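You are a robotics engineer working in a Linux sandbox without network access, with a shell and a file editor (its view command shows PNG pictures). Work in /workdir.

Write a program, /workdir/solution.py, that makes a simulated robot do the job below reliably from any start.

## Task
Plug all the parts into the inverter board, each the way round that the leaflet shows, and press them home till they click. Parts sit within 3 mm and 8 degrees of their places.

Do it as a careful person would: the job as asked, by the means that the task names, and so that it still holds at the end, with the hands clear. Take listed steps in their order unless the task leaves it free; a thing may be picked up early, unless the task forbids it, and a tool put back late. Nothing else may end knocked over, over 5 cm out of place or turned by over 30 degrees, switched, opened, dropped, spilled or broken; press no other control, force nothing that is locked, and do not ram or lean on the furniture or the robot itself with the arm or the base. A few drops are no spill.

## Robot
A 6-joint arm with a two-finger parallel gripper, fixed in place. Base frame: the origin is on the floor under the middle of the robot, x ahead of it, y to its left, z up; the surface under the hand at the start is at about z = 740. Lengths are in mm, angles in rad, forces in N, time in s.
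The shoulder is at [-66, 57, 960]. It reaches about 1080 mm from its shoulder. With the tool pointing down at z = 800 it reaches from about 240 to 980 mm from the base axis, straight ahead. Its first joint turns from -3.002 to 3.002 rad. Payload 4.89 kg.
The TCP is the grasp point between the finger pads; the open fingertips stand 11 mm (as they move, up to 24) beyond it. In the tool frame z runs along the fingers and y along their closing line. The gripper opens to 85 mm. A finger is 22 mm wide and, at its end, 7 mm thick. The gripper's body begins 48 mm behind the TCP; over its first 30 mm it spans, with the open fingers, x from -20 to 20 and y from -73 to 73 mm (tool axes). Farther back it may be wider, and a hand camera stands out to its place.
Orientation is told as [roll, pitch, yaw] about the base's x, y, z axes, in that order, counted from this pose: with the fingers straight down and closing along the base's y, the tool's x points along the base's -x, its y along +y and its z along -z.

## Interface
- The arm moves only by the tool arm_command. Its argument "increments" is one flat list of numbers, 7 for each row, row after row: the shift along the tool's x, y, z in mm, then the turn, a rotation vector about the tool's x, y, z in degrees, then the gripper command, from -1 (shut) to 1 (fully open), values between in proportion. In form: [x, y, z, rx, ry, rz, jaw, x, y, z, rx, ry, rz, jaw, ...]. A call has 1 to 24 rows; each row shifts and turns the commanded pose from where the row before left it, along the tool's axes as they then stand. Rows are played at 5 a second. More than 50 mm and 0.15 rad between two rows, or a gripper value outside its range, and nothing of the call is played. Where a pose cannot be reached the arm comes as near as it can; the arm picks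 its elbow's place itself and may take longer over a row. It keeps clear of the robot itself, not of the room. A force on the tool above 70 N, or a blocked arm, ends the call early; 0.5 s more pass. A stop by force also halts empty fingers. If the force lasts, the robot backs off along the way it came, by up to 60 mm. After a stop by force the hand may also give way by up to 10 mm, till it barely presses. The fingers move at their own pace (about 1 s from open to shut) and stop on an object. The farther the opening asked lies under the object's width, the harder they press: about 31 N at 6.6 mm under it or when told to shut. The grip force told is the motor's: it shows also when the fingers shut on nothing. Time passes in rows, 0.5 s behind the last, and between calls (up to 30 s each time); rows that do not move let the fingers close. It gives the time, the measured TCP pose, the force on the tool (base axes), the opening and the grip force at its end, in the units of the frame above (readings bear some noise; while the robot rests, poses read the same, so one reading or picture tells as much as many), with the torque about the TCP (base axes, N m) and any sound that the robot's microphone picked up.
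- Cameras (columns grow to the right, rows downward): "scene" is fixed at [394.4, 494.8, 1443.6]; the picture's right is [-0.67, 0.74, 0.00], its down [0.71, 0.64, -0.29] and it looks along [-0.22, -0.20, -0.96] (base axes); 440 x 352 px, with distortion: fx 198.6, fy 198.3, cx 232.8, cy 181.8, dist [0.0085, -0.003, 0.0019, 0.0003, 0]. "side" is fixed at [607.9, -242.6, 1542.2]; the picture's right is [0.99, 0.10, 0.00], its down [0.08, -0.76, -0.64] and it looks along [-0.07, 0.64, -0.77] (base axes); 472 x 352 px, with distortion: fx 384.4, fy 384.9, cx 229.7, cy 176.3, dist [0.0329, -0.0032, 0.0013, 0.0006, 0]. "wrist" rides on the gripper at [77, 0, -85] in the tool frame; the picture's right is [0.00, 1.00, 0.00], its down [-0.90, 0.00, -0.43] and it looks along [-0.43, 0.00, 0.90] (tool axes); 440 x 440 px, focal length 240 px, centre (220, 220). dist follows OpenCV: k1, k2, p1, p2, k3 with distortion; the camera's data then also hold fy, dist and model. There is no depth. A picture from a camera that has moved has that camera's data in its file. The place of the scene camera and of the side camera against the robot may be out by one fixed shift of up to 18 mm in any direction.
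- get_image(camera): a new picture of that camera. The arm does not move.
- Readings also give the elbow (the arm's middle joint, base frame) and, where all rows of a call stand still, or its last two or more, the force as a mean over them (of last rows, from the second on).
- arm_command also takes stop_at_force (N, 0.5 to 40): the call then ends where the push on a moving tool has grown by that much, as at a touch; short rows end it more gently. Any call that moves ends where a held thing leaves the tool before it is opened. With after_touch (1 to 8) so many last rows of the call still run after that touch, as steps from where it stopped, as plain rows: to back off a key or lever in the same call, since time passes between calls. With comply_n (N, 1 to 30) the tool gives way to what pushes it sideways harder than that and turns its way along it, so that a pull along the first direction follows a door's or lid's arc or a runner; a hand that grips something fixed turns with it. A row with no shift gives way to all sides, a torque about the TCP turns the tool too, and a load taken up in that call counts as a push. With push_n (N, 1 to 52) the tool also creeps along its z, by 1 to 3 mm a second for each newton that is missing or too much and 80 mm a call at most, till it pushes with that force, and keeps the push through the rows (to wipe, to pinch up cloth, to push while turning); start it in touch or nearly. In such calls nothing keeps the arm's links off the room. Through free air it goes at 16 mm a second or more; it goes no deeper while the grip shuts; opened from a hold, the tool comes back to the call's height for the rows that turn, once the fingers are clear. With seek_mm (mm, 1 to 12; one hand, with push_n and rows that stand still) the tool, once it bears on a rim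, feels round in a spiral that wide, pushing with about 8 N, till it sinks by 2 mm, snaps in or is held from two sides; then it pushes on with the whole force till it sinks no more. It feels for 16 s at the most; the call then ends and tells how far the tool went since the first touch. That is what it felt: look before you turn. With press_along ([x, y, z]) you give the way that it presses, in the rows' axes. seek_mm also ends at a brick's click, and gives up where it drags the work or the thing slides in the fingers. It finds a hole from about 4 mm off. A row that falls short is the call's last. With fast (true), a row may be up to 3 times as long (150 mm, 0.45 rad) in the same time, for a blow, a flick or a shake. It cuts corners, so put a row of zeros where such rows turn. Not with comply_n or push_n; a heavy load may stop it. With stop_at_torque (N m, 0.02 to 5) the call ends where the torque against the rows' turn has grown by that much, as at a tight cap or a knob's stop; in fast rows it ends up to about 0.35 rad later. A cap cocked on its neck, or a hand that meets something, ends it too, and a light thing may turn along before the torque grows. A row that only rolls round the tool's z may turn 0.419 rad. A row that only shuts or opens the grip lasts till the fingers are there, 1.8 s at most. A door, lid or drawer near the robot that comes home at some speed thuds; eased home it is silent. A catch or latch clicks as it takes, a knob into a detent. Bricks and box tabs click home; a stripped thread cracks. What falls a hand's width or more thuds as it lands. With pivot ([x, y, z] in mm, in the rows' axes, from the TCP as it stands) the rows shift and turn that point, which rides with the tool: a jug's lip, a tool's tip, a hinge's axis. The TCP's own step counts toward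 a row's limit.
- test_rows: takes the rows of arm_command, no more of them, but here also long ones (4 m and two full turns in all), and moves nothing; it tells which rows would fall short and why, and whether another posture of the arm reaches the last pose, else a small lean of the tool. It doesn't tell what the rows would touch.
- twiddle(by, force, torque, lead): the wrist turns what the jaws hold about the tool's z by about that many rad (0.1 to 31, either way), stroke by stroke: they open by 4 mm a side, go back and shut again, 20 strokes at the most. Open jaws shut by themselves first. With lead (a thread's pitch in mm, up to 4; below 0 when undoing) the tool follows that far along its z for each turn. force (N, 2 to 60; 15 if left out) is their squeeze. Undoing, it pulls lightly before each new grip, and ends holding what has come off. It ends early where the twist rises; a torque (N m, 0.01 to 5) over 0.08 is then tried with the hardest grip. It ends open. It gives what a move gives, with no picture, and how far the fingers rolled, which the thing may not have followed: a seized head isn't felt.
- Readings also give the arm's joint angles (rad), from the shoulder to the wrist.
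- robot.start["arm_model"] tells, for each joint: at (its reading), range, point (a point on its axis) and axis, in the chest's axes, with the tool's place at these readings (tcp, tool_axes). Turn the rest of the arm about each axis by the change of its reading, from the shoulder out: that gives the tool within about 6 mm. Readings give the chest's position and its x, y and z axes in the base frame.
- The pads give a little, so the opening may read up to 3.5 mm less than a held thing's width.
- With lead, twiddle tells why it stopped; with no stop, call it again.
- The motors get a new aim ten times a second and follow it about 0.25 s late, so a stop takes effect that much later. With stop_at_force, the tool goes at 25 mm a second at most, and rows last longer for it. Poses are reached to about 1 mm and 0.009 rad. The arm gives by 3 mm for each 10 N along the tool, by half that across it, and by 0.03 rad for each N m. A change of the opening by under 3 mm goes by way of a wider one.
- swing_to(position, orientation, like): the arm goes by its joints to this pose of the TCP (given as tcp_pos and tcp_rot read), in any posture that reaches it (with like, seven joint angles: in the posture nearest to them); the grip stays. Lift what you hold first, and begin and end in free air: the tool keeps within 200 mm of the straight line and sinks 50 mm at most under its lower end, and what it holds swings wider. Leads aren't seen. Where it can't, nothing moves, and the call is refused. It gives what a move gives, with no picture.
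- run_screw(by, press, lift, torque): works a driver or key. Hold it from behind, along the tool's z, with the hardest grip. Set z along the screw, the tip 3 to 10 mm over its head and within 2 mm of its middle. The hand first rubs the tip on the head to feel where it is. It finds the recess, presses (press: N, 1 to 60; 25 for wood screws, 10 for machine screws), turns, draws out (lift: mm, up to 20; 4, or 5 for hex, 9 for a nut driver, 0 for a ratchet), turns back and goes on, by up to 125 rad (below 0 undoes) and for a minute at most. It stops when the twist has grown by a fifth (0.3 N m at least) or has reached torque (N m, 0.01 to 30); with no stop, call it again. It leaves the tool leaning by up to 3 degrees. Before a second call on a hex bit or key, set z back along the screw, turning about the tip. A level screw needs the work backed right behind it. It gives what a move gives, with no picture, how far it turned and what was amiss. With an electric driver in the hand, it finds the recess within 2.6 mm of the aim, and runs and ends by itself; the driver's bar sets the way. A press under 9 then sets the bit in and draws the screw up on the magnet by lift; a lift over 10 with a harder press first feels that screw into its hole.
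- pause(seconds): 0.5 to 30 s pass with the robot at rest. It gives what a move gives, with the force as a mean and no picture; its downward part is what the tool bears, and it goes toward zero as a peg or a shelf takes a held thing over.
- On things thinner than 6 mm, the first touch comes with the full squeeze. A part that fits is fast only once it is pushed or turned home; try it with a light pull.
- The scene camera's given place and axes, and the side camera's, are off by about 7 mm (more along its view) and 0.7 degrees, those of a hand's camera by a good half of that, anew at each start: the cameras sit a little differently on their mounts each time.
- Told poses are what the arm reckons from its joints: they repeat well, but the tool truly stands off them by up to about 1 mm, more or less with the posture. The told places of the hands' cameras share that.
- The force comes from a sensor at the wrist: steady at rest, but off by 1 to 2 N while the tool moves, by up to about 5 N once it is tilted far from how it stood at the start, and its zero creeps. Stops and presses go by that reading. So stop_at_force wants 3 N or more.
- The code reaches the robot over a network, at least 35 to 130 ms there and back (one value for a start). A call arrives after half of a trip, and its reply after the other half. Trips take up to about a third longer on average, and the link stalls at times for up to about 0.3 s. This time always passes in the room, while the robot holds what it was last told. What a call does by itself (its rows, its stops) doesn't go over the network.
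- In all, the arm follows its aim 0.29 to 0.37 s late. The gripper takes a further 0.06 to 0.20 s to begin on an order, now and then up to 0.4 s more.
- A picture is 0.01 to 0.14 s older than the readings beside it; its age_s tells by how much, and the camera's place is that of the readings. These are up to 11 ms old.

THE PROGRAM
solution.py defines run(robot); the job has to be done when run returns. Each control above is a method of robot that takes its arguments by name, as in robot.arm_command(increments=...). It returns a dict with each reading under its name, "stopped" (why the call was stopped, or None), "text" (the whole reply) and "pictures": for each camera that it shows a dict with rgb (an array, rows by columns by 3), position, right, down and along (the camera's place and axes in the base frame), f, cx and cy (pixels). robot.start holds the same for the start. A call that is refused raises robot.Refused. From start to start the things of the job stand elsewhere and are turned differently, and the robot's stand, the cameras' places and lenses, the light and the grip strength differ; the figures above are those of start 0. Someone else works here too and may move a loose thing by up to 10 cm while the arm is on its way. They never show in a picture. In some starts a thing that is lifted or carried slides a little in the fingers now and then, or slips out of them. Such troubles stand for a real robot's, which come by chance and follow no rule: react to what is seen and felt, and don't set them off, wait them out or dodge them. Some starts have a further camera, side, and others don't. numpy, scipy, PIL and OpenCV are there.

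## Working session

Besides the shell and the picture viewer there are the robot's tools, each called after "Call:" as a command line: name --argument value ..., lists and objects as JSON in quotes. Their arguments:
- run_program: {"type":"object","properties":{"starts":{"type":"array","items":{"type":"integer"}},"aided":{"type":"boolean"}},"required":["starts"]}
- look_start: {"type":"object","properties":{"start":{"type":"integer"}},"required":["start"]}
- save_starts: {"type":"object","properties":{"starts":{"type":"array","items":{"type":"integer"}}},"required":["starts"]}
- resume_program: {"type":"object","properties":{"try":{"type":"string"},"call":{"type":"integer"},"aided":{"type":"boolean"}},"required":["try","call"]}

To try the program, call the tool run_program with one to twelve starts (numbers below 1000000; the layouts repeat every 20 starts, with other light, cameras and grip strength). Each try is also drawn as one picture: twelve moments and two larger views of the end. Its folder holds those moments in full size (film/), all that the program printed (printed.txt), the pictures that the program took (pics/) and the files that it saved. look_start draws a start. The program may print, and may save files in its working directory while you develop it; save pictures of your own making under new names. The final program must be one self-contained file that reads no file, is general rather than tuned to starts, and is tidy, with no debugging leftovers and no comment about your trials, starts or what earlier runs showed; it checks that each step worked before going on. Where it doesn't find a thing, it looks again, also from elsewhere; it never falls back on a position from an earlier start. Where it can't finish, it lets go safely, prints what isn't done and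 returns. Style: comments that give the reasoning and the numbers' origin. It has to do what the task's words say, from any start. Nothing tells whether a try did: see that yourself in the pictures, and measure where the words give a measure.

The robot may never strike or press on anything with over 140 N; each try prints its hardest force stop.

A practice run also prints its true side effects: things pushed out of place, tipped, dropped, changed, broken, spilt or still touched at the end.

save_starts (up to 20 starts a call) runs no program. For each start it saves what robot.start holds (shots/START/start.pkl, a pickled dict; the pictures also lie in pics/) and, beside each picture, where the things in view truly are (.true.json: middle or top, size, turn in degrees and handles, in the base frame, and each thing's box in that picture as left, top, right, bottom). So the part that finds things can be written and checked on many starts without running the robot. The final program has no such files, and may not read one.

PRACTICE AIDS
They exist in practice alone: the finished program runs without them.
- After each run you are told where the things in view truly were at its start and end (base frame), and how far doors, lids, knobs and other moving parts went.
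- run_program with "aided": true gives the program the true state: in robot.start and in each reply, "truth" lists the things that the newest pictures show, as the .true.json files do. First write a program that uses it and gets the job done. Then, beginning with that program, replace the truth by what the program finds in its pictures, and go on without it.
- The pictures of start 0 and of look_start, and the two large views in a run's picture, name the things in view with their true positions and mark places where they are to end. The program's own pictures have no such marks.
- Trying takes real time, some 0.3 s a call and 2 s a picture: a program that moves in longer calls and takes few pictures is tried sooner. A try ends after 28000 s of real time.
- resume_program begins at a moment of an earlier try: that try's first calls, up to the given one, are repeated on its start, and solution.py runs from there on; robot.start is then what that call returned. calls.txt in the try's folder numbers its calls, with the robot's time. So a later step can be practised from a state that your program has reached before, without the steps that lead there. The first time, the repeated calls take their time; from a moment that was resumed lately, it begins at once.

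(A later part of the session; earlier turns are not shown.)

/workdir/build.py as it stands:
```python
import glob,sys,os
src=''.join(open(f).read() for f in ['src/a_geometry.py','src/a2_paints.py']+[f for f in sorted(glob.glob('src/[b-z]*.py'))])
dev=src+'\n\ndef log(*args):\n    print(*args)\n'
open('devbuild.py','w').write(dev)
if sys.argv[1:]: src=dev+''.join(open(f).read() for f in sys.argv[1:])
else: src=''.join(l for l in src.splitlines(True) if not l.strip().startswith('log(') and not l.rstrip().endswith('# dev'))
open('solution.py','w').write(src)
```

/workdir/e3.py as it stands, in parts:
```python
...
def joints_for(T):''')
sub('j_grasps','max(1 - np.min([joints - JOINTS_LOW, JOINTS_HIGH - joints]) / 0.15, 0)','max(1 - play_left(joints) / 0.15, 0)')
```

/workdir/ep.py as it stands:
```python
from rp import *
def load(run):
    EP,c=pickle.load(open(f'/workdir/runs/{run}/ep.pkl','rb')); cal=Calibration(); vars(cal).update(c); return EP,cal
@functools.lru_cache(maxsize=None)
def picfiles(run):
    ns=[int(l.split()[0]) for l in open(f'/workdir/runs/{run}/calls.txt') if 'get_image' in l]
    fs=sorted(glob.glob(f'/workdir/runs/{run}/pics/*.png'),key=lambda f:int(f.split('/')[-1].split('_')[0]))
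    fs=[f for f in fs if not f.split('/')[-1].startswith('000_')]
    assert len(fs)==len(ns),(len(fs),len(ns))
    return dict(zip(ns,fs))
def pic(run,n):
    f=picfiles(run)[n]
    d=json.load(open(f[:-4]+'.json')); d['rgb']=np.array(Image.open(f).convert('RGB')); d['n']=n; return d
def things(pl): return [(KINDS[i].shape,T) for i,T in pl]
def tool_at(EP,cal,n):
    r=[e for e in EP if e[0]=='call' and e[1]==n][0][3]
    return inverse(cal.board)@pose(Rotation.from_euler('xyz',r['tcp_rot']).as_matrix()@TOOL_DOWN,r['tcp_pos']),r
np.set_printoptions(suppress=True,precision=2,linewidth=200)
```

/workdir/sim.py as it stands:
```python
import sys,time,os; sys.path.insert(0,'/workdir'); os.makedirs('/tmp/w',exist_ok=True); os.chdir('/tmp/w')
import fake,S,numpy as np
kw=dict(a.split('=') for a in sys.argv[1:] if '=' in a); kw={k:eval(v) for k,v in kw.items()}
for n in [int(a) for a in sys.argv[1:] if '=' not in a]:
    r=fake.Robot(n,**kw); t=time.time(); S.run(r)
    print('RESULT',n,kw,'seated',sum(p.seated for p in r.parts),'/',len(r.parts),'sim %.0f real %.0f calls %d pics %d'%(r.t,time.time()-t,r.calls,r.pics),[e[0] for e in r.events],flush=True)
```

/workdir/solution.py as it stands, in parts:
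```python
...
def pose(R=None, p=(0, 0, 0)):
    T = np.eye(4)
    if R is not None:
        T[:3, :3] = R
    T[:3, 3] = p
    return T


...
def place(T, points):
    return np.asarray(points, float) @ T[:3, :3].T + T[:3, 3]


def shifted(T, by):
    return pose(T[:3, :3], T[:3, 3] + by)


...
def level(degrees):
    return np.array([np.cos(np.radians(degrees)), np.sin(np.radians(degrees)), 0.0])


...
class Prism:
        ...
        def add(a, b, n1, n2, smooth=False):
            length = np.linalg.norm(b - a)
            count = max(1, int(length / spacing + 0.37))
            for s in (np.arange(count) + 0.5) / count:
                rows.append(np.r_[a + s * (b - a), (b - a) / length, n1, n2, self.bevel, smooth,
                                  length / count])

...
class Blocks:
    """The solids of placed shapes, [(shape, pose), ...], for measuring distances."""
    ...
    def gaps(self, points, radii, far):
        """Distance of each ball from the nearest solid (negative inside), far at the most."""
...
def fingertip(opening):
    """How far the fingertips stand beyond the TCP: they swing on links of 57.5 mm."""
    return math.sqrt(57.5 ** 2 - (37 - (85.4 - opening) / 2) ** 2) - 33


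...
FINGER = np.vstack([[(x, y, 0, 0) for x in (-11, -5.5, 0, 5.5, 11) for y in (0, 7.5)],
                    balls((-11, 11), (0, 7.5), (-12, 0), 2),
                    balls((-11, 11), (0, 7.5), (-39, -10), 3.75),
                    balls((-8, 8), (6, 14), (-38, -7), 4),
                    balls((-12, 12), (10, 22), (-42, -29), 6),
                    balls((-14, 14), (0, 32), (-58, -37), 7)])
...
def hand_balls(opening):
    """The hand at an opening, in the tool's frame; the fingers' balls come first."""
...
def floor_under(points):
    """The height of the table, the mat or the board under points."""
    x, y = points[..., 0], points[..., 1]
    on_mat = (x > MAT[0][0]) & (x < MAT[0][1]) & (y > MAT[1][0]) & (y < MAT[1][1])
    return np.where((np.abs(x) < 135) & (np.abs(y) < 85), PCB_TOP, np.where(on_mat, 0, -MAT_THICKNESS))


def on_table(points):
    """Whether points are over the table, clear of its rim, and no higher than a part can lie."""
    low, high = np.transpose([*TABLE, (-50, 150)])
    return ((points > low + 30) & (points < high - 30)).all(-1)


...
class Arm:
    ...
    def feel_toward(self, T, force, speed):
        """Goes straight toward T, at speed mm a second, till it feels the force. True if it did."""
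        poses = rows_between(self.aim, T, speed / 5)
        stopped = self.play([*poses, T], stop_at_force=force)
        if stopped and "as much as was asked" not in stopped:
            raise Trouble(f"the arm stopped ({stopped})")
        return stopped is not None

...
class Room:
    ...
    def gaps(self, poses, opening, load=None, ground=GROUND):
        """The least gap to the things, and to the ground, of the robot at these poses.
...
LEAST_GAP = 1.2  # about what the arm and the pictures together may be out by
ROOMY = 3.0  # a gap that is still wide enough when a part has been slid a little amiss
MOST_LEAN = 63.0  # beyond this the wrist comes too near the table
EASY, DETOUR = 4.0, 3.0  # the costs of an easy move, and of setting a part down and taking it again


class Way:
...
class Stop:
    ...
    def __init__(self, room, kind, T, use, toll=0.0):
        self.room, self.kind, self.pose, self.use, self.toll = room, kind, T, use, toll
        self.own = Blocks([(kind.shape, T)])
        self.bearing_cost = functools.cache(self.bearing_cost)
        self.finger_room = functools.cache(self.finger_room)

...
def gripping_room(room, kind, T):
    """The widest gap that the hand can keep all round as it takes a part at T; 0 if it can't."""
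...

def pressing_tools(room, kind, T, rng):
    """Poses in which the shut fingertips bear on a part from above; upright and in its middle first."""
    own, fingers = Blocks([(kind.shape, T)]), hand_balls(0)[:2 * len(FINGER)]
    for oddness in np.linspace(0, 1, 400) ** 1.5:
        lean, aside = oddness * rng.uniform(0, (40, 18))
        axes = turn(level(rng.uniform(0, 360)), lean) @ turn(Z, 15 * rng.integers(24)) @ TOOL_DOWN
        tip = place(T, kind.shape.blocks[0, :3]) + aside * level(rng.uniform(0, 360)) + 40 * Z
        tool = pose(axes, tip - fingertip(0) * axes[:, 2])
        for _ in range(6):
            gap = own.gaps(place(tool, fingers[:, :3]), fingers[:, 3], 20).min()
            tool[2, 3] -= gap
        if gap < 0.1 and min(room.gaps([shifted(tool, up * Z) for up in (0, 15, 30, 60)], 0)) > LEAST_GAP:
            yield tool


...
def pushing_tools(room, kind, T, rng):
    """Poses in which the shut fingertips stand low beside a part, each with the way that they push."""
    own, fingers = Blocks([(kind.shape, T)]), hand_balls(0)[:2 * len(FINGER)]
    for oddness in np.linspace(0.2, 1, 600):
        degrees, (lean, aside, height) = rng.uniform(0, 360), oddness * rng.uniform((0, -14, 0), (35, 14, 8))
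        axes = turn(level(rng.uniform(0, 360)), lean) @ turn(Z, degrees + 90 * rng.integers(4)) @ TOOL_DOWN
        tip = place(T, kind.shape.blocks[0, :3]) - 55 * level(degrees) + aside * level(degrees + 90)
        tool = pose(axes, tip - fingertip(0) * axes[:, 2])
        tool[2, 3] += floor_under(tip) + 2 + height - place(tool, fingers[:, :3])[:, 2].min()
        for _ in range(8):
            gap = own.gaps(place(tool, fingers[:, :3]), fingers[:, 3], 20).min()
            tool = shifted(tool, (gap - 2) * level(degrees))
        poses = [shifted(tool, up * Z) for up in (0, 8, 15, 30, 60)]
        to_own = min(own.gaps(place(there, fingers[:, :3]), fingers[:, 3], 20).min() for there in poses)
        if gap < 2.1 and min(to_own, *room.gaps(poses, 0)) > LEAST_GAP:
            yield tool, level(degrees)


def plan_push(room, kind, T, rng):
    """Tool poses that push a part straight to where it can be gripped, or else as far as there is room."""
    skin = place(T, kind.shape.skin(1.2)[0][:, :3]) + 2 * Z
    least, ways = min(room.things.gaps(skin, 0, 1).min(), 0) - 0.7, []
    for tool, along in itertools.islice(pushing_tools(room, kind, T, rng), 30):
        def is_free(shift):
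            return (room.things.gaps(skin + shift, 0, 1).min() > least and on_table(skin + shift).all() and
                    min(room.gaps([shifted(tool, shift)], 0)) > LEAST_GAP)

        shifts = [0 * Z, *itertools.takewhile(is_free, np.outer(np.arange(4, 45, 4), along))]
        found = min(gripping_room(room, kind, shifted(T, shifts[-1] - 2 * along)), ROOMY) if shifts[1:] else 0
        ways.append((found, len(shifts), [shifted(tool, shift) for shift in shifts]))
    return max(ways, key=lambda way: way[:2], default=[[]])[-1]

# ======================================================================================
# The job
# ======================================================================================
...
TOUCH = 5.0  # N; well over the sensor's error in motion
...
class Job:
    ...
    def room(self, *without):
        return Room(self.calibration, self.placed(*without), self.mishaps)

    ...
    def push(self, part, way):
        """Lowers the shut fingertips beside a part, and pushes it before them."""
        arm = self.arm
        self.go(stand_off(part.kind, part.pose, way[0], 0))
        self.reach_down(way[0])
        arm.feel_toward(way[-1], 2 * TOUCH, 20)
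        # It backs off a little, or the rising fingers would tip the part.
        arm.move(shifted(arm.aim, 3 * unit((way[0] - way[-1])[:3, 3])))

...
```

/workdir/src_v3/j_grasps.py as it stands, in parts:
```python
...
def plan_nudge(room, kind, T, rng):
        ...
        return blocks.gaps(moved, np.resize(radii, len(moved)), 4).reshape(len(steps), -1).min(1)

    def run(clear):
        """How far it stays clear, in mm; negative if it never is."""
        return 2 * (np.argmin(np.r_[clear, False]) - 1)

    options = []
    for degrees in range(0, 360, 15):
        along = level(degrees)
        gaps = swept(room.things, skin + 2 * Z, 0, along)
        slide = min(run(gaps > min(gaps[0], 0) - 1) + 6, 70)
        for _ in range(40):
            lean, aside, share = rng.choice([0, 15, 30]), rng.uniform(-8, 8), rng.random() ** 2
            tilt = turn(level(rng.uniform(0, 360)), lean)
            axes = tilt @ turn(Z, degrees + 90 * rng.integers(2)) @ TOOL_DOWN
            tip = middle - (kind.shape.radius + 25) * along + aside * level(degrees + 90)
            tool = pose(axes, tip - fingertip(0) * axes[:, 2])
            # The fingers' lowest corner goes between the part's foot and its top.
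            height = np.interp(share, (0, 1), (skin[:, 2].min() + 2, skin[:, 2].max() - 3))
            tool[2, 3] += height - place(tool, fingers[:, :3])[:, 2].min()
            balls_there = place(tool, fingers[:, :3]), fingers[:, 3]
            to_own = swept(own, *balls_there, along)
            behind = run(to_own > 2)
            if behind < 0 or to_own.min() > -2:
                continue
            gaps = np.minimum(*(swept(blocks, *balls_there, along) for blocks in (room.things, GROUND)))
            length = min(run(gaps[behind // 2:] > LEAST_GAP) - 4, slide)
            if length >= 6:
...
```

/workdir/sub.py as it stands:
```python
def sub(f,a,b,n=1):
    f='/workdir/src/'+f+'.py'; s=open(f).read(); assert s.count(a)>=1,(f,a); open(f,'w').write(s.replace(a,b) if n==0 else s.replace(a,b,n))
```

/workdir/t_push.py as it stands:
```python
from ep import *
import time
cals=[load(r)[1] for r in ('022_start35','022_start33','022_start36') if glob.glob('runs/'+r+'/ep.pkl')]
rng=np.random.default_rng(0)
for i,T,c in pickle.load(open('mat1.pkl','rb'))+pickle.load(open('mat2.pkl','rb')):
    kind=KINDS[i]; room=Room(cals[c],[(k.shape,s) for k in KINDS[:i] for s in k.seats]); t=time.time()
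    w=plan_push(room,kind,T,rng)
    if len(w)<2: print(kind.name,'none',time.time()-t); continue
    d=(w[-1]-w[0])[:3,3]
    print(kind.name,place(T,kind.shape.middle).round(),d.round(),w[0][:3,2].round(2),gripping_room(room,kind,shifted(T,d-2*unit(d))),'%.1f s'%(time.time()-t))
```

```bash
cd /workdir && export OMP_NUM_THREADS=1 && python3 - <<'E'
from sub import sub
sub('j_grasps','''    own, fingers = Blocks([(kind.shape, T)]), hand_balls(0)[:2 * len(FINGER)]
    for oddness in np.linspace(0.2, 1, 600):
''','''    own = Blocks([(kind.shape, T)])
    for oddness in np.linspace(0.2, 1, 600):
''')
sub('j_grasps','''        tip = place(T, kind.shape.blocks[0, :3]) - 55 * level(degrees) + aside * level(degrees + 90)
        tool = pose(axes, tip - fingertip(0) * axes[:, 2])
        tool[2, 3] += floor_under(tip) + 2 + height - place(tool, fingers[:, :3])[:, 2].min()
        for _ in range(8):
            gap = own.gaps(place(tool, fingers[:, :3]), fingers[:, 3], 20).min()
            tool = shifted(tool, (gap - 2) * level(degrees))
        poses = [shifted(tool, up * Z) for up in (0, 8, 15, 30, 60)]
        to_own = min(own.gaps(place(there, fingers[:, :3]), fingers[:, 3], 20).min() for there in poses)
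        if gap < 2.1 and min(to_own, *room.gaps(poses, 0)) > LEAST_GAP:
            yield tool, level(degrees)
''','''        along = level(degrees)
        tip = place(T, kind.shape.blocks[0, :3]) - 55 * along + aside * level(degrees + 90)
        tool = pose(axes, tip - fingertip(0) * axes[:, 2])
        tool[2, 3] += floor_under(tip) + 2 + height - place(tool, SHUT_FINGERS[:, :3])[:, 2].min()
        for _ in range(8):
            tool = shifted(tool, (finger_gap(own, tool) - 2) * along)
        poses = [shifted(tool, up * Z) for up in (0, 8, 15, 30, 60)]
        # They must meet it also when a little higher: on a flat pin they would ride up and jam.
        if (finger_gap(own, shifted(tool, 3.5 * (along + Z))) < 0 and
                min(*[finger_gap(own, there) for there in poses], *room.gaps(poses, 0)) > LEAST_GAP):
            yield tool, along
''')
sub('j_grasps','''def pressing_tools(room, kind, T, rng):
    """Poses in which the shut fingertips bear on a part from above; upright and in its middle first."""
    own, fingers = Blocks([(kind.shape, T)]), hand_balls(0)[:2 * len(FINGER)]
''','''def finger_gap(blocks, tool):
    return blocks.gaps(place(tool, SHUT_FINGERS[:, :3]), SHUT_FINGERS[:, 3], 20).min()


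def pressing_tools(room, kind, T, rng):
    """Poses in which the shut fingertips bear on a part from above; upright and in its middle first."""
    own = Blocks([(kind.shape, T)])
''')
sub('j_grasps','''            gap = own.gaps(place(tool, fingers[:, :3]), fingers[:, 3], 20).min()
            tool[2, 3] -= gap
''','''            gap = finger_gap(own, tool)
            tool[2, 3] -= gap
''')
sub('j_grasps','''EASY, DETOUR = 4.0, 3.0  # the costs of an easy move, and of setting a part down and taking it again
''','''EASY, DETOUR = 4.0, 3.0  # the costs of an easy move, and of setting a part down and taking it again
SHUT_FINGERS = hand_balls(0)[:2 * len(FINGER)]
''')
sub('j_grasps','''    for tool, along in itertools.islice(pushing_tools(room, kind, T, rng), 30):
        def is_free(shift):
            return (room.things.gaps(skin + shift, 0, 1).min() > least and on_table(skin + shift).all() and
                    min(room.gaps([shifted(tool, shift)], 0)) > LEAST_GAP)

        shifts = [0 * Z, *itertools.takewhile(is_free, np.outer(np.arange(4, 45, 4), along))]
        found = min(gripping_room(room, kind, shifted(T, shifts[-1] - 2 * along)), ROOMY) if shifts[1:] else 0
        ways.append((found, len(shifts), [shifted(tool, shift) for shift in shifts]))
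    return max(ways, key=lambda way: way[:2], default=[[]])[-1]
''','''    for tool, along in itertools.islice(pushing_tools(room, kind, T, rng), 30):
        way = [tool]
        for shift in np.outer(np.arange(4, 37, 4), along):
            if (room.things.gaps(skin + shift, 0, 1).min() < least or not on_table(skin + shift).all() or
                    min(room.gaps([shifted(tool, shift)], 0)) < LEAST_GAP):
                break
            way.append(shifted(tool, shift))
        if way[1:]:
            found = gripping_room(room, kind, shifted(T, (way[-1] - tool)[:3, 3] - 2 * along))
            ways.append((min(found, ROOMY), len(way), way))
    return max(ways, key=lambda option: option[:2])[-1] if ways else []
''')
sub('k_job','arm.feel_toward(way[-1], 2 * TOUCH, 20)','arm.feel_toward(way[-1], TOUCH + 1, 10)')
E
python3 build.py; awk 'length>110' solution.py; python3 -m pyflakes solution.py; timeout 200 python3 t_push.py; sed -n 1,30p t_drag2.py; (timeout 300 python3 sim.py 15 2>&1 | grep "plan\|RESULT\|again" | tail -22)
```

```text
gate driver card [208.  13.   5.] [-32. -17.   0.] [-0.   -0.09 -1.  ] 5.807178089068138 5.4 s
control card [ 124. -126.    5.] [34. 12.  0.] [-0.02  0.02 -1.  ] 5.999999999999986 3.4 s
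gate driver card [-61. 109.   5.] [-35.   8.   0.] [ 0.04 -0.09 -1.  ] 2.3621714791662214 1.6 s
control card [  76. -120.    5.] [ 34. -13.   0.] [-0.01  0.11 -0.99] 3.7551330174522946 2.2 s
ring choke [157.  35.  24.] [ 17. -32.   0.] [-0. -0. -1.] 4.665833449198189 4.2 s
control card [ 125. -126.    5.] [-29. -22.   0.] [-0.01  0.   -1.  ] 5.999999999999979 2.1 s
gate driver card [-158.  105.    5.] [-26. -25.   0.] [-0.05 -0.06 -1.  ] 5.458463325713222 4.2 s
orange terminal block [105. -96.  10.] [36. -1.  0.] [ 0.03  0.11 -0.99] 5.746659439577087 8.0 s
control card [-203.   78.    5.] [-35.  -6.   0.] [-0.01  0.   -1.  ] 5.5973998229015205 4.5 s
from ep import *
import sys,time
cases=pickle.load(open('drags.pkl','rb')); rng=np.random.default_rng(0)
for run,a,cal,ki,T,known in cases[int(sys.argv[1])::int(sys.argv[2])]:
    kind=KINDS[ki]; room=Room(cal,things(known)); t=time.time(); out=[place(T,kind.shape.middle)[:2].round()]
    for it in range(4):
        way=plan_drag(room,kind,T,rng)
        if len(way)<2: out.append('none'); break
        M=way[-1]@inverse(way[0]); T=M@T; r=gripping_room(room,kind,T)
        out+=['->',place(T,kind.shape.middle)[:2].round(),'%.0f r%.1f'%(heading(M[:3,0]),r)]
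        if r>=2 or floor_under(place(T,kind.shape.blocks[0,:3]))<30: break
    print(run,a,kind.name[:6],*out,'%.0fs'%(time.time()-t),flush=True)
  plan seat [-24.  58.  41.] 4.2 11.0 [6. 6.] lean [15. 15.]
  plan seat [26. 58. 41.] 4.2 11.0 [6. 6.] lean [15. 15.]
  plan seat [-24.  13.  41.] 4.2 11.0 [6. 6.] lean [15. 15.]
  plan seat [26. 13. 41.] 4.2 11.0 [6. 6.] lean [15. 15.]
  plan seat [-94. -36.  38.] 4.3 30.0 [6. 6.] lean [15. 15.]
  plan seat [-94.  58.  38.] 4.3 30.0 [6. 6.] lean [15. 15.]
  plan seat [-94.  11.  38.] 4.3 30.0 [6. 6.] lean [15. 15.]
  plan seat [95.  8. 39.] 7.0 29.8 [6. 6.] lean [45. 45.]
  plan seat [95. 55. 39.] 7.5 38.0 [6. 6.] lean [60. 30.]
  plan seat [  4. -28.  41.] 4.1 11.0 [6. 6.] lean [15. 15.]
  plan seat [100. -36.  41.] 4.2 25.8 [6. 6.] lean [0. 0.]
  plan floor [-312.6  -79.5    4.3] 20.3 33.6 [6. 6.] lean [0. 0.]
  plan seat [-45. -68.  44.] 7.9 28.8 [6. 6.] lean [45. 45.]
  plan floor [-312.6  -79.5    4.3] 17.3 28.8 [6. 6.] lean [15. 15.]
  plan seat [  0. -68.  44.] 9.3 28.8 [6.  2.5] lean [45. 45.]
  plan seat [ 55. -72.  41.] 4.1 16.7 [6. 6.] lean [0. 0.]
  plan seat [-112.  -73.   41.] 4.3 20.2 [6. 6.] lean [0. 0.]
RESULT 15 {} seated 15 / 15 sim 773 real 162 calls 383 pics 116 []
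python3.13: No module named pyflakes
```

```bash
cd /workdir && export OMP_NUM_THREADS=1 && cat > lint.py <<'E'
import ast,builtins,symtable,re
src=open('solution.py').read(); tree=ast.parse(src)
top=symtable.symtable(src,'s','exec'); G={s.get_name() for s in top.get_symbols() if s.is_assigned() or s.is_imported() or s.is_namespace()}
used=set()
def walk(t):
    for s in t.get_symbols():
        if s.is_global() and s.is_referenced():
            used.add(s.get_name())
            if s.get_name() not in G and not hasattr(builtins,s.get_name()): print('undefined',s.get_name(),t.get_name())
        if t.get_type()=='function' and s.is_local() and not s.is_referenced() and not s.is_parameter() and s.get_name()!='_' and not any(s.get_name() in [x.get_name() for x in c.get_symbols()] for c in t.get_children()): print('unused local',s.get_name(),t.get_name())
    for c in t.get_children(): walk(c)
walk(top)
print('unused globals',[g for g in G if len(re.findall(r'\b'+g+r'\b',src))<2])
meths={n.name for c in tree.body if isinstance(c,ast.ClassDef) for n in c.body if isinstance(n,ast.FunctionDef)}
print('unused methods',[m for m in meths if not m.startswith('__') and len(re.findall(r'\.'+m+r'\b',src))<1])
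attrs={n.attr for n in ast.walk(tree) if isinstance(n,ast.Attribute) and isinstance(n.ctx,ast.Store)}
loads={n.attr for n in ast.walk(tree) if isinstance(n,ast.Attribute) and isinstance(n.ctx,ast.Load)}
print('unused attrs',attrs-loads)
print('self attrs never set',{n.attr for n in ast.walk(tree) if isinstance(n,ast.Attribute) and isinstance(n.value,ast.Name) and n.value.id in('self','arm','part')}-attrs-meths)
E
python3 lint.py; timeout 100 python3 t_drag2.py 0 7; sed -n '/    def carry/,/    def plan(/p' solution.py
```

```text
unused local area skin
unused local lifted skin
unused local width __init__
unused local depth __init__
unused local top __init__
unused local paint __init__
unused local elbow hand_balls
unused local quarter other_ways
unused local middle other_ways
unused local holders merits
unused local on_ground __init__
unused local R __init__
unused local firmness held_pose
unused local spin ways_to_hold
unused local skin is_hooked
unused local tool plan_drag
unused local room pick_up
unused local top press_home
unused globals []
unused methods []
unused attrs set()
self attrs never set set()
101 92 gate d [350. 120.] -> [350. 118.] 28 r6.0 2s
    def carry(self, part, move):
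        start = part.pose
        # One that is hooked is slid out first. Where that has failed twice, lifting is all that is left.
        tries = sum(np.linalg.norm(middle - part.middle) < 10 for middle in self.slid_from)
        if tries < 2 and is_hooked(self.room(part), part.kind, start):
            return self.slide(part)
        try:
            self.pick_up(part, move)
            if move.goal.use == "floor":
                self.lay_down(move.goal)
            else:
                self.put_in(move.goal)
        except Trouble:
            self.mishaps += [T @ move.hold for T in (start, move.goal.pose)[:1 + bool(self.held)]]
            raise

    def drag(self, part, way):
        """Presses on a part's top with the shut fingertips, and takes it along."""
        arm = self.arm
        self.go(shifted(way[0], 15 * Z))
        touched = arm.feel_toward(shifted(way[0], -7 * Z), TOUCH - 1, 8)
        height = arm.tool[2, 3] - way[0][2, 3]
        if not touched or height > 5:
            raise Trouble(f"the fingertips did not come to bear on the {part.kind.name}")
        # The arm gives, so 3 mm lower it presses with about 6 N.
        rows = [shifted(T, (height - 3) * Z) for a, b in itertools.pairwise(way) for T in rows_between(a, b)]
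        arm.play([shifted(arm.aim, -3 * Z)])
        arm.play(rows, stop_at_force=2 * TOUCH)

    def push(self, part, way):
        """Lowers the shut fingertips beside a part, and pushes it before them."""
        arm = self.arm
        self.go(stand_off(part.kind, part.pose, way[0], 0))
        self.reach_down(way[0])
        arm.feel_toward(way[-1], TOUCH + 1, 10)
        # It backs off a little, or the rising fingers would tip the part.
        arm.move(shifted(arm.aim, 3 * unit((way[0] - way[-1])[:3, 3])))

    def slide(self, part):
        """Slides a part that can't be gripped to a freer place. It is then looked for anew."""
        arm = self.arm
        self.slid_from.append(part.middle)
        # The pads hold a part better than the smooth board does, but not better than the mat.
        plan, shift = (plan_drag, self.drag) if floor_under(part.middle) > 0 else (plan_push, self.push)
        way = plan(self.room(part), part.kind, part.pose, self.rng)
        if len(way) < 2:
            raise Trouble(f"the fingers can't get at the {part.kind.name}")
        arm.set_opening(0)
        shift(part, way)
        part.pose = arm.tool @ inverse(way[0]) @ part.pose
        self.forget(part)
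        self.withdraw()

    def plan(self, part, *without):
```

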